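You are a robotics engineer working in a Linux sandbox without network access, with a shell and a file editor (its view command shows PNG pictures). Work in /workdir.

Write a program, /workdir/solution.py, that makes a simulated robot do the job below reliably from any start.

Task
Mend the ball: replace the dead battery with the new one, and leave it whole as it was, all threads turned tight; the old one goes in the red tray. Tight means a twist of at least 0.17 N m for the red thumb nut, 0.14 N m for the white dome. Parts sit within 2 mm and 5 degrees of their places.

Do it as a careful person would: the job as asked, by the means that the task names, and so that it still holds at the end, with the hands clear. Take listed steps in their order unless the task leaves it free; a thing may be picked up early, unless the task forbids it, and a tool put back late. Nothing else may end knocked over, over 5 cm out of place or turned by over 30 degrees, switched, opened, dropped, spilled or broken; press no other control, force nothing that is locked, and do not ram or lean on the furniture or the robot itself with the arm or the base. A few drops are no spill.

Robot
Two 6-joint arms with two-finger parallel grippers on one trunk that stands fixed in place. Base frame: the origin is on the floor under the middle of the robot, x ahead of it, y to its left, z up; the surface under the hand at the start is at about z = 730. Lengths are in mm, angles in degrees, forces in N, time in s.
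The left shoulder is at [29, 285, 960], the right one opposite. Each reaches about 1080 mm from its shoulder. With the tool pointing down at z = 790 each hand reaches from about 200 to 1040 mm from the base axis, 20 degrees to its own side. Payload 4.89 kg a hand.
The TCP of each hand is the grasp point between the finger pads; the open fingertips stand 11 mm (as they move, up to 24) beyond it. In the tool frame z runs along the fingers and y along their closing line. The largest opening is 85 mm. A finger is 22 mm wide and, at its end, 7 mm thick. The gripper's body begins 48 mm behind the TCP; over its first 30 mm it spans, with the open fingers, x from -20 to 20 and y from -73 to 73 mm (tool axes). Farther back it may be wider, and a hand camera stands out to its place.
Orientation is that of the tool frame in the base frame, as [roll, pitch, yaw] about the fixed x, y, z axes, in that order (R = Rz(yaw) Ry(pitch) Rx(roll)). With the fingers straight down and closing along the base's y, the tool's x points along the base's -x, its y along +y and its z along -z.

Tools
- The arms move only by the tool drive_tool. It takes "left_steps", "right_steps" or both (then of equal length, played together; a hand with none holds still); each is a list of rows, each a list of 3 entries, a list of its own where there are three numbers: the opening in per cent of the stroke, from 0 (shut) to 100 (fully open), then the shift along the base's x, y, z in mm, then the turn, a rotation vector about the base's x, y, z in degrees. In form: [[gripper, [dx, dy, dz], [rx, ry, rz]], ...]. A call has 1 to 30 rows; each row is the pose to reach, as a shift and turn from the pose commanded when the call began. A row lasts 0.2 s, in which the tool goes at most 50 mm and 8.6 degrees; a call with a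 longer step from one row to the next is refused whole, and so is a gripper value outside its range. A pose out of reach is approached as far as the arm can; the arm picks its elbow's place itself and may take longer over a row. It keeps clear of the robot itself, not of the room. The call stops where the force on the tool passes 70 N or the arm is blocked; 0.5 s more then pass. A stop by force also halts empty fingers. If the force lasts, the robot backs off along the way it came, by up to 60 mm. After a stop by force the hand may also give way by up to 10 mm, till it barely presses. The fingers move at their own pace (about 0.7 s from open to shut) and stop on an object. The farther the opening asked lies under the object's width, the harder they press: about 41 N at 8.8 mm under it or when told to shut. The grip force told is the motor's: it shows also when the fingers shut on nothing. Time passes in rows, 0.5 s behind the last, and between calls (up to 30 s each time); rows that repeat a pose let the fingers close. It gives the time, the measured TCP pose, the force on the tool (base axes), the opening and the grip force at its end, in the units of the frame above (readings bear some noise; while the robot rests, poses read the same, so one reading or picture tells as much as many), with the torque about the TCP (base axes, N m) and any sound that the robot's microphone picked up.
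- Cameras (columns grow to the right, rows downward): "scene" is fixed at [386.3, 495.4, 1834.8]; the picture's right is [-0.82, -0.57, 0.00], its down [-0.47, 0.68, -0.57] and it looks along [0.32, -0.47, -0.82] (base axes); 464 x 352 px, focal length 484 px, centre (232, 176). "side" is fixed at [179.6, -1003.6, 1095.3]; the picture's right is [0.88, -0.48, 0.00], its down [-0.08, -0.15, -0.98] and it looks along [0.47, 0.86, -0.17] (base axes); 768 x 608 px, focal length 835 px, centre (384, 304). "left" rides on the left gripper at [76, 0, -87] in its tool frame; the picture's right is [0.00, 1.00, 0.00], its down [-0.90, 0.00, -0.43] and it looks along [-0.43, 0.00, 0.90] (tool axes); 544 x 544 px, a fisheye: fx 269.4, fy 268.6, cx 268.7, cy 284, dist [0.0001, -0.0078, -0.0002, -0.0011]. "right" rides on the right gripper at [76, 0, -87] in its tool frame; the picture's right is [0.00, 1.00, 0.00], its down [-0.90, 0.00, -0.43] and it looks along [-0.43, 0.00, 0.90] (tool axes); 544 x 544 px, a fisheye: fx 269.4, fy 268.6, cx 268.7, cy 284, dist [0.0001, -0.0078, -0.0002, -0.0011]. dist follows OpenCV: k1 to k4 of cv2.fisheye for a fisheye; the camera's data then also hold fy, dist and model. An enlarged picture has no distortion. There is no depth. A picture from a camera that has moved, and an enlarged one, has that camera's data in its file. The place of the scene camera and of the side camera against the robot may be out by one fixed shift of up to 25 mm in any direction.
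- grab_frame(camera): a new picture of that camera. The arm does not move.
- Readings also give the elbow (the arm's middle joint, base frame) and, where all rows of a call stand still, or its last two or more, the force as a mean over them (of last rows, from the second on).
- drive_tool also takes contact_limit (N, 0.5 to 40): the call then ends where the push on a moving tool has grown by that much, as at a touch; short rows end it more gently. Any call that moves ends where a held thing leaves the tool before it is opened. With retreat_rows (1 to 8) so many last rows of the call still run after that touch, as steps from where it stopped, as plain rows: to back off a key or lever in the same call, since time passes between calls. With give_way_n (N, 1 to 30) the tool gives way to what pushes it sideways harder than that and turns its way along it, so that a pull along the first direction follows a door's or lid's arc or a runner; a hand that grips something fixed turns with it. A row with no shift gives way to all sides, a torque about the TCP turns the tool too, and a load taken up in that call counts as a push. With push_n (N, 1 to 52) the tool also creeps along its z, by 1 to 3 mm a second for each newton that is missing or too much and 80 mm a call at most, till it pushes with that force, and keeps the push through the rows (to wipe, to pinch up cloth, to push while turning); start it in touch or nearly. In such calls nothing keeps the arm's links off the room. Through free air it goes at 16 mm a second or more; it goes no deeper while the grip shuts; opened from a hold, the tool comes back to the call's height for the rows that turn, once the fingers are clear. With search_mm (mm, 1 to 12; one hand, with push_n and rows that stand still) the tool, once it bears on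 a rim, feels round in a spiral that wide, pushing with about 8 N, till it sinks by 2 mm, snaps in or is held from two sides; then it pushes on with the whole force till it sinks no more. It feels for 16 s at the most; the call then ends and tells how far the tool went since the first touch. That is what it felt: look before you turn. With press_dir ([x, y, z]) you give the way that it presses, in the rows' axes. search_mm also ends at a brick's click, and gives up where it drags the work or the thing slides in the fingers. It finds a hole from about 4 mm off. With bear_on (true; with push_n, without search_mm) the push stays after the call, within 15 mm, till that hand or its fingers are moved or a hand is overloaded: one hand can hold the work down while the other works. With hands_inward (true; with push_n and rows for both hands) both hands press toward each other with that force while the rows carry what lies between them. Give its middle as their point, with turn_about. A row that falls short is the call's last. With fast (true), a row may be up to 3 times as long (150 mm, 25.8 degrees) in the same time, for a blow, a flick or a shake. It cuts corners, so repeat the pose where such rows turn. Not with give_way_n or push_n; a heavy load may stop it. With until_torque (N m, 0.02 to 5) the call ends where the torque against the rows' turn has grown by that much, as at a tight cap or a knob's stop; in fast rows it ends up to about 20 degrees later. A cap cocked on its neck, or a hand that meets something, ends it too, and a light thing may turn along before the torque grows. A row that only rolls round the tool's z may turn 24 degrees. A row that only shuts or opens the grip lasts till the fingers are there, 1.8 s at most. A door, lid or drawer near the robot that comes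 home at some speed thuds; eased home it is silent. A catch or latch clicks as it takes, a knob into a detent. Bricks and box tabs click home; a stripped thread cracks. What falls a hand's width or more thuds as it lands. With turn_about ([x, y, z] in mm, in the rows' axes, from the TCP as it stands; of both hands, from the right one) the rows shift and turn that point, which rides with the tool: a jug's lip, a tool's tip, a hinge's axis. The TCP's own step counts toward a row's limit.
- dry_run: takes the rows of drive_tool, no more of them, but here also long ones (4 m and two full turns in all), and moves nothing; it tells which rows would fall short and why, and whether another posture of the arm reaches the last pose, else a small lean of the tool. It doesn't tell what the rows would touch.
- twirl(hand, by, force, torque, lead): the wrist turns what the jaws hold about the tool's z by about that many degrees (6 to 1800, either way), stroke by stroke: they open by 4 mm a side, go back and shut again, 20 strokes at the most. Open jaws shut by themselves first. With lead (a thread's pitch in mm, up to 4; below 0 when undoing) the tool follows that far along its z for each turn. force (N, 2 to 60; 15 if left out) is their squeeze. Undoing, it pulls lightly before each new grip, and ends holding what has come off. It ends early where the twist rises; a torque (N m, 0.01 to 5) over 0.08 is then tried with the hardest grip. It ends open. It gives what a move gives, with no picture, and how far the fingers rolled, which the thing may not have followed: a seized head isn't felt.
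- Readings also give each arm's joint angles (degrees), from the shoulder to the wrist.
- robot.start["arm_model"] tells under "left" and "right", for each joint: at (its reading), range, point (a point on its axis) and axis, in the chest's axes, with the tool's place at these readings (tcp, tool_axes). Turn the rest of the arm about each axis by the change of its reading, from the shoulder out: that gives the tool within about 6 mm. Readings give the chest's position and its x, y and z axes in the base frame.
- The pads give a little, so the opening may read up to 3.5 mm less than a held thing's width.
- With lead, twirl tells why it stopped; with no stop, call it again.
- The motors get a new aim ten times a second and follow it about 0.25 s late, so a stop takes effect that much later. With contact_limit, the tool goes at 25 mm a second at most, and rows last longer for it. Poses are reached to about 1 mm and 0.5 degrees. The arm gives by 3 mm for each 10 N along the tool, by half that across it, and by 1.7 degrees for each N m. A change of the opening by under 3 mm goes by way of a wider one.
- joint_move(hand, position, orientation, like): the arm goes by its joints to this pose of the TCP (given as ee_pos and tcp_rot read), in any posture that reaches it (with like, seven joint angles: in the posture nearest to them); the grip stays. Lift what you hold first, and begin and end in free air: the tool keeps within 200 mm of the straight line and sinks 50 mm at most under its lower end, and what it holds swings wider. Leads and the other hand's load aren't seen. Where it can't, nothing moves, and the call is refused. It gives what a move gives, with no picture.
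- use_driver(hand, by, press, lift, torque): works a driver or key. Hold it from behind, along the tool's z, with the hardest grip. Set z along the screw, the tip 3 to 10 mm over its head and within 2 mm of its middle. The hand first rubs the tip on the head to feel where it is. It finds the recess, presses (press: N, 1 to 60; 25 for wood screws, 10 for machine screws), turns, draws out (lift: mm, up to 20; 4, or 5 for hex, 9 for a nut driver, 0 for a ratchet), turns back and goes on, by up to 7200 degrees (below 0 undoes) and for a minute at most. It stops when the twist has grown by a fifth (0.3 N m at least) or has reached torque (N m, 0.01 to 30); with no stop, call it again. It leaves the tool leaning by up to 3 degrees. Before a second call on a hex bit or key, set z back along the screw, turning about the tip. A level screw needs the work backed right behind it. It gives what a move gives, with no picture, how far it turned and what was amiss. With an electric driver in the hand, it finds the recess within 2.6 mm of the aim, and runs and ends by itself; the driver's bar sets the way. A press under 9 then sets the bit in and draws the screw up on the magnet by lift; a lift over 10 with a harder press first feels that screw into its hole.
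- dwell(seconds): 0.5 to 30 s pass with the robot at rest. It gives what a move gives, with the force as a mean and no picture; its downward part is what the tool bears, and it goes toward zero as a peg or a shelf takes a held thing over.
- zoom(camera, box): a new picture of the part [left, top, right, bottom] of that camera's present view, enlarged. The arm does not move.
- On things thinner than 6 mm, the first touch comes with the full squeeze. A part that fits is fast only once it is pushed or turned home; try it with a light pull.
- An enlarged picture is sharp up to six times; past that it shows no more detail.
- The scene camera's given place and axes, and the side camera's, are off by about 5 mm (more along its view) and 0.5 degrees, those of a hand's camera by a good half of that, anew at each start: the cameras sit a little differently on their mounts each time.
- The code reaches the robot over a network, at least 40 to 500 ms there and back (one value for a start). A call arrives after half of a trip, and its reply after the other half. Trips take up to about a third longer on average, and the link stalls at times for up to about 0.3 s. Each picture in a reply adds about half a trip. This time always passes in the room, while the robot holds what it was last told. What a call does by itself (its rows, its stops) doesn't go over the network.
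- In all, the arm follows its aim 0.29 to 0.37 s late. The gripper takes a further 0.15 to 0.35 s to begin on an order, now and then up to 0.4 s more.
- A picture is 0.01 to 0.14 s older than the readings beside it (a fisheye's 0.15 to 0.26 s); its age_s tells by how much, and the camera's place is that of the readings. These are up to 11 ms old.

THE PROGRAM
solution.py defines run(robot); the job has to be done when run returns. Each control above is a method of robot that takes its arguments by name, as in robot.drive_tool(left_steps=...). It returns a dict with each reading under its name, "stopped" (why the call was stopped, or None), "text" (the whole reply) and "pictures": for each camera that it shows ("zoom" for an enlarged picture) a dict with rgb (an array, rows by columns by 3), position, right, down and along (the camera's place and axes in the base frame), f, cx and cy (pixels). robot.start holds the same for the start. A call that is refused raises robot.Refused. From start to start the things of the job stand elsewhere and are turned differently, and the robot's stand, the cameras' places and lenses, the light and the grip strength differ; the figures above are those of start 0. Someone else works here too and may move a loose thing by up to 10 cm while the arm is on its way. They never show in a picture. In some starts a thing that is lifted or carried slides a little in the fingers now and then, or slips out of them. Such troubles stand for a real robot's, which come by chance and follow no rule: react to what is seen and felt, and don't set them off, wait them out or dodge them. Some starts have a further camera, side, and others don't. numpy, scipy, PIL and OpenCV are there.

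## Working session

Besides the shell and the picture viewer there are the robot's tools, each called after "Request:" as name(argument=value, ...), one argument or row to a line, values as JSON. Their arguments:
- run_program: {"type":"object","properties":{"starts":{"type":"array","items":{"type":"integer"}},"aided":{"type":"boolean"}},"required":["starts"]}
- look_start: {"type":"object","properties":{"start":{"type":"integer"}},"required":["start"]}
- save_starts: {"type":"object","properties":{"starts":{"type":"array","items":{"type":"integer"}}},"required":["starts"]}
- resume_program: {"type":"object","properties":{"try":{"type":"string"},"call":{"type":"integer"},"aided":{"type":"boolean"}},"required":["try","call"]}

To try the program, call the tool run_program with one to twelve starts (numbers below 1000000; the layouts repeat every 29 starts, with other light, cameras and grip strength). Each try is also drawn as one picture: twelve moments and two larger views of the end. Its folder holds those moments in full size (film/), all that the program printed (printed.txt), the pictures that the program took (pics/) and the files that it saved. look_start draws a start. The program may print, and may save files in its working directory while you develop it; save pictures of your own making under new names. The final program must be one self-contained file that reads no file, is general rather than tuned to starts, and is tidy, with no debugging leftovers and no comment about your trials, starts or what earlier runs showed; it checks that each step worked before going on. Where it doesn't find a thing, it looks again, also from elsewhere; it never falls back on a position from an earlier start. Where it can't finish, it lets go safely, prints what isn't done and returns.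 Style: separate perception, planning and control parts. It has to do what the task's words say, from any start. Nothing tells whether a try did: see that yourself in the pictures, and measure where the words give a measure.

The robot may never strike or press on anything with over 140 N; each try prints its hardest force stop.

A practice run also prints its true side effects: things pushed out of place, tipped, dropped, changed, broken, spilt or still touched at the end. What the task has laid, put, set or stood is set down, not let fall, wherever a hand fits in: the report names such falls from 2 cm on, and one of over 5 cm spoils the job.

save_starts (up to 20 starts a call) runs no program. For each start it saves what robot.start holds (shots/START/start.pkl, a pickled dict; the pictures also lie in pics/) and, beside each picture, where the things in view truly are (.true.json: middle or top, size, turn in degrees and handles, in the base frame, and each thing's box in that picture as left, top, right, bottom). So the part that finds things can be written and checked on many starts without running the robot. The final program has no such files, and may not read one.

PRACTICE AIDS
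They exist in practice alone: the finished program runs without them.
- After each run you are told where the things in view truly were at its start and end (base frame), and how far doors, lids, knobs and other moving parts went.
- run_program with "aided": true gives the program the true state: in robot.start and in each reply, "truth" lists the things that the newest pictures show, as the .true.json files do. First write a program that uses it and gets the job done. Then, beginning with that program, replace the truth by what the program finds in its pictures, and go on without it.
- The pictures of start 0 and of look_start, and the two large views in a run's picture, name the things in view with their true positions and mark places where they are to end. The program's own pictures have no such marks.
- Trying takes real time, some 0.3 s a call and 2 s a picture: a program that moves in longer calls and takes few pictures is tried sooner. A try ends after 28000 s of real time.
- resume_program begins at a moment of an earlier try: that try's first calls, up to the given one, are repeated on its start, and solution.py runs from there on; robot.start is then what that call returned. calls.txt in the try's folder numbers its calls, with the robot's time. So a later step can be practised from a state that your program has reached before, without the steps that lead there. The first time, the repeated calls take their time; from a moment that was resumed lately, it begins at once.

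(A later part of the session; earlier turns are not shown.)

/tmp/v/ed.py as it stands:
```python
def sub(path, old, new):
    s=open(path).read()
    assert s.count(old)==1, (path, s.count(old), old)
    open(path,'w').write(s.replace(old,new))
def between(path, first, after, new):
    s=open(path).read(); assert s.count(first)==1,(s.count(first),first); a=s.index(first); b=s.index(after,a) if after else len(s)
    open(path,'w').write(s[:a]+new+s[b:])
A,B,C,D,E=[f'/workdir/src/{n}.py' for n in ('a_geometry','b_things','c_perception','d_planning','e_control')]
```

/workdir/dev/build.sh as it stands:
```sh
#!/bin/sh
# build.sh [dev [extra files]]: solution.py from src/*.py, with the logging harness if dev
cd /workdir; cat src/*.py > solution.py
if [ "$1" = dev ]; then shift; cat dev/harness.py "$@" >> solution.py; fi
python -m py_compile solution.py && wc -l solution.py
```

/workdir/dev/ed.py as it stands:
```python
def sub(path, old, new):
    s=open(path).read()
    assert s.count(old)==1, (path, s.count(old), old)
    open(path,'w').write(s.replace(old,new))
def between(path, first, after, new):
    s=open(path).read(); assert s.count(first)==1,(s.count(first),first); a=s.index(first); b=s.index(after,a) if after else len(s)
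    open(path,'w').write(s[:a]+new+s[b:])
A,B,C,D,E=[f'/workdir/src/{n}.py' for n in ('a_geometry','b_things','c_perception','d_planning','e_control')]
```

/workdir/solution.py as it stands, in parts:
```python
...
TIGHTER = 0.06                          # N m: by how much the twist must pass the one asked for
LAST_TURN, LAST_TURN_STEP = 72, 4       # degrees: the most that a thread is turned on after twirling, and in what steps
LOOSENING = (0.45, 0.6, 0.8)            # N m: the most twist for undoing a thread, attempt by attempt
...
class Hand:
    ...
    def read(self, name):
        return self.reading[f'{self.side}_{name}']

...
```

```bash
cd /workdir; cat > /tmp/e.py <<'EOF'
exec(open('/workdir/dev/ed.py').read())
sub(E, '''LAST_TURN, LAST_TURN_STEP = 72, 4       # degrees''', '''LAST_TURN, LAST_TURN_STEP = 60, 2       # degrees''')
EOF
python /tmp/e.py
dev/build.sh; awk 'length>120' solution.py; python -m pyflakes solution.py 2>&1 | head; cat src/a_geometry.py
```

```text
1537 solution.py
python3.13: No module named pyflakes
"""Mends the ball: takes off dome, nut and deck, swaps the battery and puts everything back tight.

The file has five parts: geometry, what is known of the things, perception, planning and control.
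Lengths are in mm, angles in degrees. A pose or place is a 4 x 4 matrix.
"""
import itertools
from collections import Counter, namedtuple
from dataclasses import dataclass, replace

import cv2
import numpy as np
from scipy import ndimage
from scipy.optimize import least_squares
from scipy.spatial.transform import Rotation


# ====================================================================================== geometry

LEVEL = np.eye(3)
UP = np.array([0.0, 0.0, 1.0])


def pose(position=(0, 0, 0), rotation=LEVEL):
    matrix = np.eye(4)
    matrix[:3, :3], matrix[:3, 3] = rotation, position
    return matrix


def turn(axes, angles):
    return Rotation.from_euler(axes, angles, degrees=True).as_matrix()


def apply(frame, points):
    return np.asarray(points, float) @ frame[:3, :3].T + frame[:3, 3]


def nudged(frame, change, axes=LEVEL):
    """The pose shifted along and turned about the given axes by six numbers."""
    twist = Rotation.from_rotvec(axes @ change[3:], degrees=True).as_matrix()
    return pose(frame[:3, 3] + axes @ change[:3], twist @ frame[:3, :3])


def raised(frame, height):
    return pose(UP * height) @ frame


def middle(frame):
    return frame[:3, 3]


def wrap(angle):
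    return (angle + 180) % 360 - 180


def yaw_of(frame):
    return np.degrees(np.arctan2(frame[1, 0], frame[0, 0]))


def tilt_of(frame):
    return np.degrees(np.arccos(np.clip(frame[2, 2], -1, 1)))


def gap(a, b):
    """The level distance between points."""
    return np.linalg.norm(np.asarray(a)[..., :2] - np.asarray(b)[..., :2], axis=-1)


def ring(radius, z, count=48):
    angle = np.arange(count) * 2 * np.pi / count
    return np.c_[radius * np.cos(angle), radius * np.sin(angle), np.full(count, float(z))]


def lattice(xs, ys, zs):
    return np.array(list(itertools.product(xs, ys, zs)), float)


def span(low, high):
    """Numbers from low to high, at most 5 apart."""
    return np.linspace(low, high, int(np.ceil((high - low) / 5)) + 1)


def block(low, high):
    return lattice(*map(span, low, high))


def cylinder(radius, low, high):
    return np.concatenate([ring(r, z, 4 * int(r / 3 + 1)) for r in span(0, radius) for z in span(low, high)])


def rounded_box(size, radius):
    bulge = lattice(*[(0, 1, 2)] * 3)[1:]
    bulge *= radius / np.linalg.norm(bulge, axis=1, keepdims=True)
    return (lattice(*[(-1, 1)] * 3)[:, None] * (np.array(size) / 2 - radius + bulge)).reshape(-1, 3)


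def rounded_plate(size, radius, z):
    return (lattice((-1, 1), (-1, 1), (0,))[:, None] * np.r_[np.array(size) / 2 - radius, 0]
            + ring(radius, z, 16)).reshape(-1, 3)


def ramp(value, low, high):
    return np.clip((value - low) / (high - low), 0, 1)
```

```bash
cd /workdir; cat src/c_perception.py
```

```text
# ==================================================================================== perception

Match = namedtuple('Match', 'place quality mount_change')

RESTING = np.array([5, 5, 0.3, 0.05, 0.05, 10])         # how far a pose may be from its guess, by axis
UPRIGHT = np.array([5, 5, 5, 0.5, 0.5, 10])
ANYHOW = np.array([8, 8, 8, 12, 12, 15])
IN_HAND = np.array([1, 0.7, 4, 0.7, 4, 4])
MOUNT = np.array([3, 3, 3, 0.3, 0.3, 0.3])


class View:
    """The geometry of a hand camera's picture."""

    def __init__(self, data, tool, mount, opening):
        self.tool, self.camera, self.opening = tool, tool @ mount, opening
        self.size = np.array(data['rgb'].shape[1::-1])
        self.focal = np.array([data['f'], data.get('fy', data['f'])])
        self.centre = np.array([data['cx'], data['cy']])
        self.lens = [*data['dist'][::-1], 1] if data.get('model') == 'fisheye' else None

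    def project(self, points, mount_change=None):
        camera = self.camera if mount_change is None else nudged(self.camera, mount_change, self.camera[:3, :3])
        local = (np.asarray(points, float) - middle(camera)) @ camera[:3, :3]
        if self.lens is None:
            return self.centre + self.focal * local[..., :2] / local[..., 2:]
        aside = np.linalg.norm(local[..., :2], axis=-1, keepdims=True) + 1e-9
        angle = np.arctan2(aside, local[..., 2:])
        return self.centre + self.focal * local[..., :2] / aside * angle * np.polyval(self.lens, angle ** 2)

    def rays(self, pixels):
        flat = (np.asarray(pixels, float) - self.centre) / self.focal
        aside = np.linalg.norm(flat, axis=-1, keepdims=True) + 1e-9
        angle = np.arctan(aside) if self.lens is None else aside / np.polyval(self.lens, aside ** 2)
        return np.concatenate([flat / aside * np.sin(angle), np.cos(angle)], axis=-1) @ self.camera[:3, :3].T

    def on_level(self, pixels, z):
        rays, eye = self.rays(pixels), middle(self.camera)
        return eye + rays * (z - eye[2]) / np.minimum(rays[..., 2:], -1e-3)

    def scale(self, point):
        """Pixels to the mm at a point."""
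        offset = point - middle(self.camera)
        return self.focal[0] / (offset @ self.camera[:3, 2] if self.lens is None else np.linalg.norm(offset))

    def facing(self, point, normal):
        """How squarely a surface at a point faces the camera, from 1 to -1."""
        sight = middle(self.camera) - point
        return normal @ sight / np.linalg.norm(sight)

    def shows(self, pixels, margin=1.5):
        """Which pixels lie in the picture and aren't covered by the gripper."""
        shown = ((pixels > 3) & (pixels < self.size - 4)).all(axis=-1)
        if self.lens is not None:
            shown &= np.linalg.norm((pixels - self.centre) / self.focal, axis=-1) < 1.05
        rays = self.rays(pixels) @ self.tool[:3, :3]
        eye = apply(np.linalg.inv(self.tool), middle(self.camera))
        for x in (12, 4, -4, -12):
            crossing = eye + rays * (x - eye[0]) / np.minimum(rays[..., :1], -1e-3)
            aside, back = np.abs(crossing[..., 1]), fingertip(self.opening) - crossing[..., 2]
            shown &= ((back < -margin) | (aside > finger_span(self.opening, 1.5 * back) + 1 + margin)
                      | ((aside < self.opening / 2 - margin) & (back < 55)))
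        return shown


class Picture(View):
    """A hand camera's picture: each pixel's lightness, and its red and blue against its green."""

    def __init__(self, data, tool, mount, opening, cast):
        super().__init__(data, tool, mount, opening)
        rgb = cv2.GaussianBlur(data['rgb'].astype(np.float32), (0, 0), 0.8) + 6
        self.light, self.glare = rgb.mean(axis=2), rgb[..., 2] > 254
        self.red = np.log(rgb[..., 0] / rgb[..., 1]) - cast[0]
        self.blue = np.log(rgb[..., 2] / rgb[..., 1]) - cast[1]


def sample(image, pixels):
    return ndimage.map_coordinates(image.astype(np.float32), [pixels[..., 1], pixels[..., 0]],
                                   order=1, mode='nearest')


def colour_cast(picture):
    """How far the camera's colours are off, judged by the pale blue table in a picture with none taken out."""
    pixels = picture.project(lattice(range(600, 900, 10), range(-300, 300, 10), (TABLE_Z,)))
    pixels = pixels[picture.shows(pixels, 6)]
    tints = np.c_[sample(picture.red, pixels), sample(picture.blue, pixels)]
    bluish = tints[(tints[:, 1] - tints[:, 0] > 0.05) & (sample(picture.light, pixels) > 70)]
    return np.median(bluish, axis=0) - TABLE_TINT if len(bluish) > 50 else np.zeros(2)


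def outline(picture, corners, place):
    """Points on a convex shape's outline in a picture, in the shape's frame, and the outline's normals."""
    flat = picture.project(apply(place, corners))
    order = cv2.convexHull(flat.astype(np.float32), returnPoints=False)[:, 0]
    order = np.r_[order, order[0]]
    sides = np.diff(flat[order], axis=0)
    lengths = np.linalg.norm(sides, axis=1)
    run = np.r_[0, np.cumsum(lengths)]
    count = int(np.clip(run[-1] / picture.scale(middle(place)), 20, 120))
    stations = (np.arange(count) + 0.5) / count * run[-1]
    side = np.searchsorted(run, stations) - 1
    share = ((stations - run[side]) / lengths[side])[:, None]
    points = corners[order[side]] * (1 - share) + corners[order[side + 1]] * share
    return points, np.c_[sides[side, 1], -sides[side, 0]] / lengths[side, None]


def edges(picture, image, corners, place, reach, mount_change):
    """Looks across a shape's outline, within reach, for where the image drops.

    Gives the outline's points, normals that turn pixels into mm, the pixels found and which are clear edges.
    """
    points, normals = outline(picture, corners, place)
    pixels, scale = picture.project(apply(place, points), mount_change), picture.scale(middle(place))
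    step = max(0.1, 0.3 / scale)
    offsets = np.arange(-reach - 6 * step, reach + 6.5 * step, step)
    profiles = sample(image, pixels[:, None] + normals[:, None] * offsets[:, None] * scale)
    drops = np.lib.stride_tricks.sliding_window_view(profiles, 13, axis=1) @ np.sign(np.arange(6, -7, -1)) / 6
    offsets = offsets[6:-6]
    best = np.argmax(drops * np.exp(-0.5 * (offsets / reach) ** 2), axis=1)[:, None]
    around = np.clip(best + np.arange(-3, 4), 0, len(offsets) - 1)
    strength = np.take_along_axis(drops, best, axis=1)
    weights = np.maximum(np.take_along_axis(drops, around, axis=1) - 0.6 * strength, 1e-9)
    found = pixels + normals * scale * np.average(offsets[around], axis=1, weights=weights)[:, None]
    shown = picture.shows(pixels) & picture.shows(found)
    return points[shown], normals[shown] / scale, found[shown], strength[shown, 0] > 0.15


def fit(thing, pictures, guess, spread, axes=LEVEL, reaches=(7, 4, 2, 1.2), calibrate=False):
    """Moves a guessed place, and if asked the camera's mount, till the thing's outlines lie on the edges seen.

    The quality is the share of the visible outlines that ends on an edge.
    """
    spread = np.r_[spread, MOUNT] if calibrate else spread
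    change = np.zeros(len(spread))
    layers = [(picture, look(picture), corners) for picture in pictures for corners, look, face in thing.outlines
              if not face or picture.facing(middle(guess), face * guess[:3, 2]) > 0.25]

    def unpack(change):
        return nudged(guess, change[:6], axes), change[6:] if calibrate else None

    def misses(change):
        place, mount_change = unpack(change)
        return np.concatenate([
            np.where(clear, ((picture.project(apply(place, points), mount_change) - found) * normals).sum(1), 9)
            for picture, points, normals, found, clear in pairs])

    def residuals(change):
        miss, soft = misses(change), reach / 4
        return np.r_[np.sign(miss) * soft * np.sqrt(np.log1p((miss / soft) ** 2)) / 0.6, change / spread]

    for reach in reaches:
        place, mount_change = unpack(change)
        pairs = [(picture, *edges(picture, image, corners, place, reach, mount_change))
                 for picture, image, corners in layers]
        change = least_squares(residuals, change, method='lm', max_nfev=150).x
    on_edge = np.abs(misses(change)) < reaches[-1] / 2
    place, mount_change = unpack(change)
    return Match(place, on_edge.sum() / max(len(on_edge), 30), mount_change)


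def hull(pixels):
    return cv2.convexHull(np.asarray(pixels, np.float32))


def centroid(shape):
    moments = cv2.moments(shape)
    return np.array([moments['m10'], moments['m01']]) / moments['m00']


def patches(picture, thing, z):
    """The hulls of the patches that have the thing's colour; pieces that lie close at height z count as one."""
    mask = (thing.outlines[0].look(picture) > 0.5).astype(np.uint8)
    mask = cv2.morphologyEx(mask, cv2.MORPH_OPEN, np.ones((2, 2) if picture.lens else (5, 5), np.uint8))
    contours, _ = cv2.findContours(mask, cv2.RETR_EXTERNAL, cv2.CHAIN_APPROX_SIMPLE)
    pieces = sorted(((cv2.contourArea(contour), contour) for contour in contours), key=lambda pair: -pair[0])
    pieces = [(area, contour, picture.on_level(centroid(contour), z)) for area, contour in pieces if area > 30]
    while pieces:
        largest, _, centre = pieces[0]
        joins = [area > 0.15 * largest and gap(spot, centre) < 1.5 * thing.radius for area, _, spot in pieces]
        yield hull(np.concatenate([piece[1] for piece in itertools.compress(pieces, joins)]))
        pieces = [piece for piece, joined in zip(pieces, joins) if not joined]


def guesses(thing, centre, sights):
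    """(overlap, place) for each attitude, turned so that it best covers the (picture, patch) pairs; the best first."""
    corners, found = thing.outlines[0].corners, []

    def overlap(place):
        shares = []
        for picture, patch in sights:
            shape = hull(picture.project(apply(place, corners)))
            common, _ = cv2.intersectConvexConvex(shape, patch)
            shares.append(common / (cv2.contourArea(shape) + cv2.contourArea(patch) - common))
        return np.mean(shares)

    for attitude in thing.attitudes:
        yaws = (0,) if thing.is_round and abs(attitude[2, 2]) > 0.9 else range(0, 180, 10)
        turns = [turn('z', yaw) @ attitude for yaw in yaws]
        places = [pose(centre - rotation @ corners.mean(axis=0), rotation) for rotation in turns]
        found.append(max(((overlap(place), place) for place in places), key=lambda pair: pair[0]))
    return sorted(found, key=lambda pair: -pair[0])


def sightings(thing, picture, ball):
    """Rough places of what could be the thing in a wide picture, on the table or in the ball, the likeliest first."""
    on_table, seated = ball[2, 3] - thing.solid[:, 2].min(), ball[2, 3] + thing.seat[2]
    if thing is DOME:
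        found = [spot_dome([picture], level) for level in (on_table, seated)]
        return [place for place, in_ball in zip(found, (False, True))
                if place is not None and in_ball == (gap(middle(place), middle(ball)) < BOWL_RADIUS)]
    rise, found = thing.outlines[0].corners[:, 2].mean(), []
    for patch in patches(picture, thing, on_table):
        centre = picture.on_level(centroid(patch), seated + rise)
        if thing is TRAY or gap(centre, middle(ball)) > BOWL_RADIUS:
            centre = picture.on_level(centroid(patch), on_table + rise)
        if gap(centre, middle(picture.camera)) < 600:
            found.append(guesses(thing, centre, [(picture, patch)])[0])
    return [place for overlap, place in sorted(found, key=lambda pair: -pair[0]) if overlap > 0.4]


def paleness(picture):
    """The lightness of what is white or grey, and next to nothing for what has a colour."""
    return np.where(np.abs(picture.blue - picture.red + 0.1) < 0.3, picture.light, 1)


def spot_dome(pictures, z):
    """Where all pictures show a black knob on a white dome whose middle is at this height, or None."""
    spots = lattice(range(450, 1050, 4), range(-450, 450, 4), (z,))
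    knob = np.r_[ring(7, 37, 4), ring(0, 33, 1)]
    shell = np.r_[ring(35, 12.5, 6), ring(50, -3, 6)]
    contrast = np.full(len(spots), np.inf)
    for picture in pictures:
        on_knob, on_shell = (picture.project(spots[:, None] + points) for points in (knob, shell))
        ratio = (np.percentile(sample(paleness(picture), on_shell), 30, axis=1)
                 / sample(picture.light, on_knob).max(axis=1))
        contrast = np.minimum(contrast, ratio * picture.shows(on_knob[:, -1], 4))
    best = np.argmax(contrast)
    if contrast[best] < 1.6:
        return None
    peak = (gap(spots, spots[best]) < 20) & (contrast > 0.7 * contrast[best])
    return pose(spots[peak].mean(axis=0))


def leaning_domes(pictures, rough):
    """Places for the dome, leaning every way, with its knob where close pictures show a black spot in the white."""
    spots = middle(rough) + lattice(range(-90, 91, 4), range(-90, 91, 4), range(-50, 71, 4))
    contrast = np.full(len(spots), np.inf)
    for picture in pictures:
        pixels, scale = picture.project(spots), picture.scale(middle(rough))
        ratio = (ndimage.uniform_filter(paleness(picture), int(60 * scale))
                 / ndimage.maximum_filter(picture.light + 10, int(18 * scale)))
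        contrast = np.minimum(contrast, sample(ratio, pixels) * picture.shows(pixels, 4))
    knob = spots[np.argmax(contrast)]
    return [pose(knob - attitude @ KNOB.solid.mean(axis=0), attitude) for attitude in DOME.attitudes]


def triangulate(sights):
    """The point that the middles of (picture, patch) pairs have in common."""
    across = [np.eye(3) - np.outer(ray, ray) for ray in (picture.rays(centroid(patch)) for picture, patch in sights)]
    return np.linalg.solve(sum(across), sum(a @ middle(picture.camera) for a, (picture, _) in zip(across, sights)))


def level_frame(thing, place):
    """The frame made of the thing's own axes whose z is nearest to up, with x along the pads that would hold it."""
    x, y, z = place[:3, :3].T
    if thing.handle:
        return pose(middle(place), np.c_[y, -x, z])
    if thing.is_round and abs(z[2]) < 0.7:
        x, z = z, UP - z * z[2]
    elif not thing.is_round and abs(x[2]) > 0.7:
        x, z = z, x
    elif abs(y[2]) > abs(z[2]):
        z = y
    z = z * np.sign(z[2]) / np.linalg.norm(z)
    return pose(middle(place), np.c_[x, np.cross(z, x), z])


def levelled(thing, place):
    """The place with the thing's lean taken out."""
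    correction, _ = Rotation.align_vectors([UP], [level_frame(thing, place)[:3, 2]])
    return pose(middle(place), correction.as_matrix() @ place[:3, :3])


def foot(thing, place):
    return apply(place, thing.solid)[:, 2].min()


def resting_on(thing, place, z):
    return raised(place, z - foot(thing, place))


def visible(thing, place, ball):
    """The thing without the part that its seat hides, if it is in its seat."""
    if not thing.sunk or np.linalg.norm(middle(place) - apply(ball, thing.seat)) > 6 or abs(place[2, 2]) < 0.95:
        return thing
    bulk, *others = thing.outlines
    corners = np.maximum(bulk.corners, bulk.corners.min(axis=0) + thing.sunk * UP)
    return replace(thing, outlines=(bulk._replace(corners=corners), *others))


def refined(thing, pictures, match, table_z):
    """The match made exact where the thing proves to stand level, or level on the table."""
    if tilt_of(level_frame(thing, match.place)) > 7:
        return match
    level = levelled(thing, match.place)
    standing = resting_on(thing, level, table_z)
    guess, spread = (standing, RESTING) if abs(standing[2, 3] - level[2, 3]) < 2.5 else (level, UPRIGHT)
    exact = fit(thing, pictures, guess, spread, reaches=(2, 1.2))
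    return exact if exact.quality > match.quality - 0.08 else match


def right_way_round(thing, pictures, place):
    """Of the places with the same outline, the one at which the thing's marks are where the pictures show them."""
    def evidence(candidate):
        total = 0
        for picture, mark in itertools.product(pictures, thing.marks):
            points, plain_points = apply(candidate, mark.points), apply(candidate, mark.plain_points)
            facing = picture.facing(points.mean(axis=0), candidate[:3, :3] @ mark.normal)
            marked, plain = (sample(mark.look(picture), picture.project(patch)).mean()
                             for patch in (points, plain_points))
            total += max(facing - 0.1, 0) * (min(marked - plain, 1) - 0.35)
        return total

    return max((place @ pose(rotation=twin) for twin in thing.twins), key=evidence)


def measure(thing, pictures, rough, ball):
    """The best match of the thing, however it lies near its rough place, in close pictures from two sides."""
    def match_from(start, **options):
        seen = visible(thing, start, ball)
        return refined(seen, pictures, fit(seen, pictures, start, ANYHOW, **options), ball[2, 3])

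    matches, sights = [match_from(rough)], []
    if thing is not DOME:
        for picture in pictures:
            centre, scale = picture.project(middle(rough)), picture.scale(middle(rough))
            sights += [(picture, patch) for patch in patches(picture, thing, rough[2, 3])
                       if gap(centroid(patch), centre) < 30 * scale][:1]
        if len(sights) == len(pictures):
            matches += [match_from(start) for _, start in guesses(thing, triangulate(sights), sights)[:6]]
    elif matches[0].quality < 0.65:
        matches += [match_from(start, reaches=(14, 10, 7, 4, 2, 1.2)) for start in leaning_domes(pictures, rough)]
    best = max(matches, key=lambda match: match.quality - 0.05 * max(ball[2, 3] - foot(thing, match.place), 0))
    return best._replace(place=right_way_round(thing, pictures, best.place))
```

```bash
cd /workdir; cat src/d_planning.py
```

```text
# ====================================================================================== planning
# A stance is a pose of the tool as six numbers: x, y, z, and roll, pitch and heading away from fingers-down.

DOWN = np.diag([-1.0, 1.0, -1.0])
WIDE_OPEN = 85
CAMERA = np.array([76, 0, -87])
ROW_TURN = 8
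CELL_SIZE = 4
ALL_ROUND = range(0, 360, 15)
TOO_MUCH = 1e4
PALM = np.r_[lattice((-20, 20), (-20, 0, 20), (-48,)), CAMERA + lattice(*[(-22, 0, 22)] * 3),       # with the wrist
             ring(42, -90, 12), ring(45, -145, 12), lattice((-50, 50), range(-150, 151, 50), (-200, -290))]

Grasp = namedtuple('Grasp', 'tool width oddness', defaults=[0])
Roll = namedtuple('Roll', 'before after width')


def tool_at(stance):
    return pose(stance[:3], turn('xyz', stance[3:]) @ DOWN)


def hand_body(opening):
    """Points all over the fingers, palm, camera and wrist, in the tool's frame."""
    fingers = [(x, side * y, fingertip(opening) - back)
               for x, side, back in lattice((-11, 0, 11), (-1, 1), (0, 8, 16, 25, 33, 48, 57, 70))
               for y in (opening / 2, finger_span(opening, back))]
    return np.r_[fingers, PALM]


def grasps(thing, place):
    """The ways to take a thing from above. The plain ones, square on and across its middle, have no oddness."""
    frame = level_frame(thing, place)
    on_edge = thing is NUT and abs(place[2, 2]) < 0.7
    all_round = thing.is_round and not on_edge
    for angle in ALL_ROUND if all_round else range(0, 360, 180 if thing.handle else 90):
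        square = frame @ pose(rotation=turn('z', angle))
        points = apply(np.linalg.inv(square) @ place, thing.solid)
        low, high = points.min(axis=0), points.max(axis=0)
        width, top = thing.handle or high[1] - low[1], 4 if on_edge else high[2]
        leeway = 6 if thing.is_round or thing.handle else high[0] - 5
        for share, pitch, less in lattice(np.arange(-3, 4) / 3, (0, 20, -20, 40, -40), (0, 4)):
            entry = square @ pose((share * leeway, 0, top), turn('y', pitch) @ DOWN)
            depth, lean = thing.grip_depth - less, np.radians(abs(pitch))
            oddness = 12 * abs(share) + abs(pitch) / 3 + 2 * less + 10 * (angle % 180 > 0 and not all_round)
            if top - depth * np.cos(lean) - 11 * np.sin(lean) > low[2] + 1.5:
                yield Grasp(entry @ pose(UP * (depth - fingertip(width))), width, oddness and oddness + 15)


def clearance(grasp, slack, points):
    """How near the open fingers come to any of the points on their way in; below zero where they would hit one."""
    x, y, z = apply(np.linalg.inv(grasp.tool), points).T
    back, aside = fingertip(grasp.width) - z, np.abs(y)
    outside = [np.abs(x) - 11, grasp.width / 2 - aside, aside - finger_span(grasp.width + slack, back), -back]
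    return np.max(outside, axis=0).min()


def alike(tool, other):
    """Whether two poses put the fingers in about the same place."""
    return np.linalg.norm(middle(tool) - middle(other)) < 5 and np.abs(np.diag(tool.T @ other)[:3]).min() > 0.95


def quarter_rolls(thing, place):
    """The ways to roll a fallen thing a quarter turn toward upright: the tool's poses before and after, the width.

    The tool leans far over where the thing lies low, and a little the other way where it stands high.
    """
    place = levelled(thing, place)
    corners, (along, _, top) = apply(place, thing.solid), place[:3, :3].T
    floor = corners[:, 2].min()
    turns = ALL_ROUND if thing.is_round else (0, 180)
    for axis in [np.cross(top, UP)] if top[2] > -0.7 else [turn('z', angle) @ along for angle in turns]:
        roll = Rotation.from_rotvec(90 * axis, degrees=True).as_matrix()
        after = resting_on(thing, pose(middle(place), roll @ place[:3, :3]), floor)
        pitches, side = ((60, -30), 90) if after[2, 3] > place[2, 3] else ((-30, 60), -90)
        offsets = 11 * np.abs(np.sin(np.radians(pitches))) + 1.5 + floor - (place[2, 3], after[2, 3])
        tips, width = middle(place) + offsets @ (UP, roll.T @ UP), np.ptp(corners @ axis)
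        rotation = turn('yz', (pitches[0], np.degrees(np.arctan2(axis[1], axis[0])) + side)) @ DOWN
        tool = pose(tips - rotation[:, 2] * fingertip(width), rotation)
        yield Roll(tool, after @ np.linalg.inv(place) @ tool, width)


def spun(place, angles):
    """The place turned about the vertical through its middle by each of the angles."""
    return [pose(middle(place), turn('z', angle) @ place[:3, :3]) for angle in angles]


class Arm:
    """Where an arm can take its hand."""

    def __init__(self, start, side):
        self.hub = np.add(start['chest position'], start['arm_model'][side]['point'][0])
        self.sense = np.sign(self.hub[1])
        self.rest = np.array([self.hub[0] + 450, self.hub[1], TABLE_Z + 290, 0, 0, 0])

    def slack(self, points, along=-UP):
        """How far inside the reach points lie, for fingers that point this way."""
        wrist = points - 242 * along
        bearing = np.radians(self.bearing(wrist))
        ahead = np.stack([np.cos(bearing), np.sin(bearing), 0 * bearing], axis=-1)
        link = np.cross(along, np.cross(UP, ahead))
        forearm = wrist - 100 * link / np.linalg.norm(link, axis=-1, keepdims=True) - self.hub
        return np.sqrt(815 ** 2 - forearm[..., 2] ** 2) - 2 - (forearm * ahead).sum(axis=-1)

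    def tool_slack(self, tool):
        return self.slack(middle(tool), tool[:3, 2])

    def within_reach(self, stance):
        outward = (stance[:2] - self.hub[:2]) / gap(stance, self.hub)
        return np.r_[stance[:2] + outward * min(self.tool_slack(tool_at(stance)), 0), stance[2:]]

    def bearing(self, points):
        """The heading at which the wrist is in the middle of its range."""
        offset, distance = points - self.hub, np.maximum(gap(points, self.hub), 134)
        return np.degrees(np.arctan2(offset[..., 1], offset[..., 0]) + self.sense * np.arcsin(134 / distance))

    def stance(self, tool):
        roll, pitch, heading = Rotation.from_matrix(tool[:3, :3] @ DOWN).as_euler('xyz', degrees=True)
        bearing = self.bearing(middle(tool))
        return np.r_[middle(tool), roll, pitch, bearing + wrap(heading - bearing)]

    def swing(self, tool):
        return self.stance(tool)[5] - self.bearing(middle(tool))

    def strain(self, tool):
        """How ill a pose suits the arm: a little by how far it turns the wrist, wholly if it is past a limit."""
        swing, lean = abs(self.swing(tool)), 180 - tilt_of(tool)
        return swing / 10 + TOO_MUCH * (swing + lean / 2 > 168 or self.tool_slack(tool) < 0)

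    def rows(self, stances, step):
        """The stances after the first, with as many between them as keep each step short."""
        rows = []
        for start, end in itertools.pairwise(stances):
            count = int(max(np.linalg.norm((end - start)[:3]) / step, np.abs(end - start)[3:].sum() / ROW_TURN)) + 1
            rows += [self.within_reach(stance) for stance in np.linspace(start, end, count + 1)[1:]]
        return rows


class Scene:
    """What is known of the table and the things on it, and the ways and places for a hand that follow from it."""

    def __init__(self, ball):
        self.ball = ball
        self.places, self.failed_grasps = {}, []
        xs, ys = np.arange(350, 1150, CELL_SIZE), np.arange(-600, 600, CELL_SIZE)
        self.spots = lattice(xs, ys, (0,)).reshape(len(xs), len(ys), 3)
        self.bare = np.zeros((len(xs), len(ys)), bool)      # where the table was empty when last seen
        self.ground = self.bare.copy()                      # where the table is known to be
        self.surroundings = np.zeros(self.bare.shape)       # the height to keep over all else

    @property
    def table_z(self):
        return self.ball[2, 3]

    def seat(self, thing):
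        return self.ball @ pose(thing.seat)

    def turn_ball_to(self, deck):
        self.ball = pose(middle(self.ball), turn('z', yaw_of(deck)))

    def off_axis(self, place):
        return gap(middle(place), middle(self.ball))

    def is_in_ball(self, place):
        return self.off_axis(place) < BOWL_RADIUS and place[2, 3] > self.table_z + BOWL_FLOOR

    @property
    def has_deck_on(self):
        return DECK in self.places and self.is_in_ball(self.places[DECK])

    def is_under_deck(self, thing, place):
        return (thing is NUT and self.has_deck_on and self.is_in_ball(place)
                and place[2, 3] < foot(DECK, self.places[DECK]))

    def lies_level(self, thing, place, height=0):
        return tilt_of(level_frame(thing, place)) < 5 and abs(foot(thing, place) - self.table_z - height) < 3

    def lies_free(self, thing, place):
        """Whether a thing lies on the table itself, on or over nothing else."""
        beneath = self.at(self.relief(without=thing), apply(place, thing.solid))
        return self.lies_level(thing, place) and not beneath.any()

    def at(self, grid, points):
        cells = np.rint((points[..., :2] - self.spots[0, 0, :2]) / CELL_SIZE).astype(int)
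        cells = np.clip(cells, 0, np.array(grid.shape) - 1)
        return grid[cells[..., 0], cells[..., 1]]

    def footprint(self, corners):
        mask = np.zeros(self.bare.shape, np.uint8)
        cells = (corners[:, 1::-1] - self.spots[0, 0, 1::-1]) / CELL_SIZE
        return cv2.fillConvexPoly(mask, np.rint(hull(cells)).astype(np.int32), 1).astype(bool)

    def relief(self, without=None):
        """The height over the table of the ball and the known things, cell by cell."""
        distance = gap(self.spots, middle(self.ball))
        layers = [(distance < radius) * height for radius, height in BALL_STEPS]
        for thing, place in self.places.items():
            if thing is not without:
                corners = apply(place, thing.solid)
                layers.append(self.footprint(corners) * (corners[:, 2].max() - self.table_z))
        return ndimage.grey_dilation(np.max(layers, axis=0), 3)

    def obstacles(self, without=None):
        return np.maximum(self.relief(without), self.surroundings)

    def headroom(self):
        """The heights for an empty hand to pass over: the obstacles, and the dome wherever it might be."""
        in_ball = gap(self.spots, middle(self.ball)) < BOWL_RADIUS
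        return np.maximum(self.obstacles(), DOME.solid[:, 2].max() * 2 + in_ball * (DOME.seat[2] - 37))

    def depths(self, heights, points):
        """How deep points lie in a relief."""
        return self.table_z + self.at(heights, points) - points[..., 2]

    def note(self, picture):
        """Takes in where a wide picture shows the bare table."""
        spots, eye, relief = self.spots + UP * self.table_z, middle(picture.camera), self.relief()
        pixels = picture.project(spots)
        seen = picture.shows(pixels, 5) & (gap(spots, eye) < 3 * (eye[2] - self.table_z))
        for height in range(6, min(int(eye[2] - self.table_z), 150), 9):
            seen &= self.depths(relief, spots + (eye - spots) * height / (eye[2] - self.table_z)) < 0
        bare = ndimage.binary_opening(sample(table_top(picture), pixels) > 0.5, iterations=2)
        self.bare[seen] = ndimage.binary_closing(bare, iterations=1)[seen]
        parts, _ = ndimage.label(self.ground | self.bare | (relief > 0))
        self.ground = ndimage.binary_fill_holes(parts == self.at(parts, middle(self.ball)))
        in_front = np.cumsum(self.ground, axis=0) == 0
        steep = np.minimum(3 * CELL_SIZE * ndimage.distance_transform_edt(~self.ground), 200)
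        self.surroundings = np.where(in_front & self.ground.any(axis=0), 0, steep)

    def is_near(self, place):
        """Whether a place is over the job's own table."""
        return self.at(ndimage.binary_dilation(self.ground, iterations=5), middle(place))

    def touching(self, tool, body, heights):
        return np.maximum(self.depths(heights, apply(tool, body)), 0).sum()

    def failures(self, tool):
        return sum(alike(tool, failed) for failed in self.failed_grasps)

    def best_grasp(self, arm, thing, place, goal):
        """The grasp that leaves the fingers room, hasn't failed, is least odd and suits the thing's goal too."""
        heights = self.obstacles(without=thing)
        in_seat = tilt_of(place) < 10 and np.linalg.norm(middle(place) - middle(self.seat(thing))) < thing.travel + 4
        clutter = np.concatenate([(self.spots + UP * (self.table_z + self.surroundings[..., None])).reshape(-1, 3),
                                  apply(self.ball, OPEN_BALL),
                                  *(apply(at, other.solid) for other, at in self.places.items() if other is not thing)])
        clutter = clutter[gap(clutter, middle(place)) < 90]
        moves = [np.eye(4)] if goal is None or thing.is_round else [np.eye(4), goal @ np.linalg.inv(place)]
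        best, least = None, np.inf
        for grasp in sorted(grasps(thing, place), key=lambda grasp: grasp.oddness):
            if grasp.oddness >= least or (in_seat and grasp.oddness):
                break
            cost = (grasp.oddness + 15 * max(2.5 - clearance(grasp, thing.grip_slack, clutter), 0)
                    + 50 * self.failures(grasp.tool)
                    + sum(arm.strain(move @ grasp.tool) + self.touching(move @ grasp.tool, PALM, heights)
                          for move in moves))
            best, least = (grasp, cost) if cost < least else (best, least)
        return best

    def approach(self, thing, grasp):
        """Where the hand starts to feel its way to a grasp: back along the fingers, till they are over all else."""
        body, heights = hand_body(grasp.width + thing.grip_slack), self.obstacles(without=thing)
        tools = [grasp.tool @ pose(UP * -(thing.grip_depth + back)) for back in range(14, 70, 6)]
        return min(tools, key=lambda tool: self.touching(tool, body, heights))

    def roll_effort(self, arm, roll, heights):
        """Zero for a roll that touches nothing, lies well within reach, leans across the arm and hasn't failed."""
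        body, tools = hand_body(roll.width + 20), (roll.before, roll.after)
        return (sum(self.touching(tool, body, heights) + max(40 - arm.tool_slack(tool), 0) for tool in tools)
                + max(abs(abs(arm.swing(roll.before)) - 90) - 20, 0) + 50 * self.failures(roll.before))

    def route(self, start, goal, body, margin, heights, step):
        """Stances that take a body up, over all on its way by a margin, and down to the goal; it turns upright."""
        upright, line = (1, 1, 1, 0, 0, 1), [start]
        for one, other in itertools.pairwise((start, start * upright, goal * upright, goal)):
            count = int(max(gap(one, other) / step, np.abs(other - one)[3:].sum() / ROW_TURN)) + 1
            line = np.r_[line, np.linspace(one, other, 3 * count + 1)[1:]]
        lifts = [margin + self.depths(heights, apply(tool_at(stance), body)).max() for stance in line]
        floor = ndimage.maximum_filter1d(line[:, 2] + np.maximum(lifts, 0), 7)
        line[:, 2] = np.minimum(np.maximum.accumulate(floor), np.maximum.accumulate(floor[::-1])[::-1])
        return [*line[::3], goal]

    def over(self, arm, target, heading, back, height):
        """The stance so far back from and over a target, or as much higher as is clear."""
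        stance = arm.within_reach(np.r_[target + turn('z', heading) @ (-back, 0, height), 0, 0, heading])
        body = apply(tool_at(stance), hand_body(WIDE_OPEN))
        stance[2] += max(self.depths(self.headroom(), body).max() + 18, 0)
        return arm.within_reach(stance)

    def views(self, arm, thing, place, rank):
        """Two stances, a quarter turn apart, with the clearest view of a thing, or with a view of lower rank."""
        heights, bearing = self.obstacles(without=thing), arm.bearing(middle(place))
        top = np.r_[place[:2, 3], apply(place, thing.solid)[:, 2].max()]
        swings = np.arange(-165, 166, 30)
        stances = [self.over(arm, top, bearing + swing, 25, 55) for swing in swings]
        costs = np.abs(swings) / 10.0
        for index, stance in enumerate(stances):
            sight = np.linspace(middle(place), apply(tool_at(stance), CAMERA), 25)
            costs[index] += stance[2] + gap(stance, top) + np.maximum(self.depths(heights, sight), 0).sum()
        first = np.roll(np.argsort(costs[:-3] + costs[3:]), -rank)[0]
        return sorted([stances[first], stances[first + 3]], key=lambda stance: -abs(stance[5] - bearing))

    def roominess(self, thing, arms):
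        """A score for each cell as a place for the thing: free all round, near the ball, far from the table's edge."""
        free = self.bare & self.ground & (self.relief(without=thing) <= 0)
        room = CELL_SIZE * ndimage.distance_transform_edt(free) - thing.radius
        inland = CELL_SIZE * np.cumsum(self.ground, axis=0) - thing.radius
        slack = np.min([arm.slack(self.spots + UP * (self.table_z + 130)) for arm in arms], axis=0)
        score = (np.minimum(room, 35) + 0.2 * np.minimum(inland, 100) - 0.08 * gap(self.spots, middle(self.ball))
                 + np.minimum(slack - 20, 0))
        return np.where((room > 6) & (slack > 0), score, -np.inf)

    def lying_at(self, thing, place, spot):
        return resting_on(thing, pose(spot, levelled(thing, place)[:3, :3]), self.table_z)

    def parking(self, thing, place, arms):
        """The best places, turned every way, where the arms can put a thing down lying as it does; maybe none."""
        scores = self.roominess(thing, arms)
        best = np.unravel_index(np.argmax(scores), scores.shape)
        return spun(self.lying_at(thing, place, self.spots[best]), ALL_ROUND) if np.isfinite(scores[best]) else []

    def rolling_places(self, thing, place, arm):
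        """The places where the arm has the most room to roll the thing, lying as it does; maybe none."""
        scores = self.roominess(thing, [arm])[::4, ::4]
        heights = ndimage.grey_dilation(self.obstacles(without=thing), 5)
        model = self.lying_at(thing, place, middle(place))
        roll, options = next(quarter_rolls(thing, model)), []
        for spot, score in zip(self.spots[::4, ::4][np.isfinite(scores)], scores[np.isfinite(scores)]):
            angles = arm.bearing(spot) + np.array([90, -90]) - arm.stance(roll.before)[5]
            for option in spun(self.lying_at(thing, place, spot), angles):
                move = option @ np.linalg.inv(model)
                effort = self.roll_effort(arm, Roll(move @ roll.before, move @ roll.after, roll.width), heights)
                options.append((effort - 0.1 * score, option))
        least = min((cost for cost, _ in options), default=0)
        return [option for cost, option in options if cost < least + 1]
```

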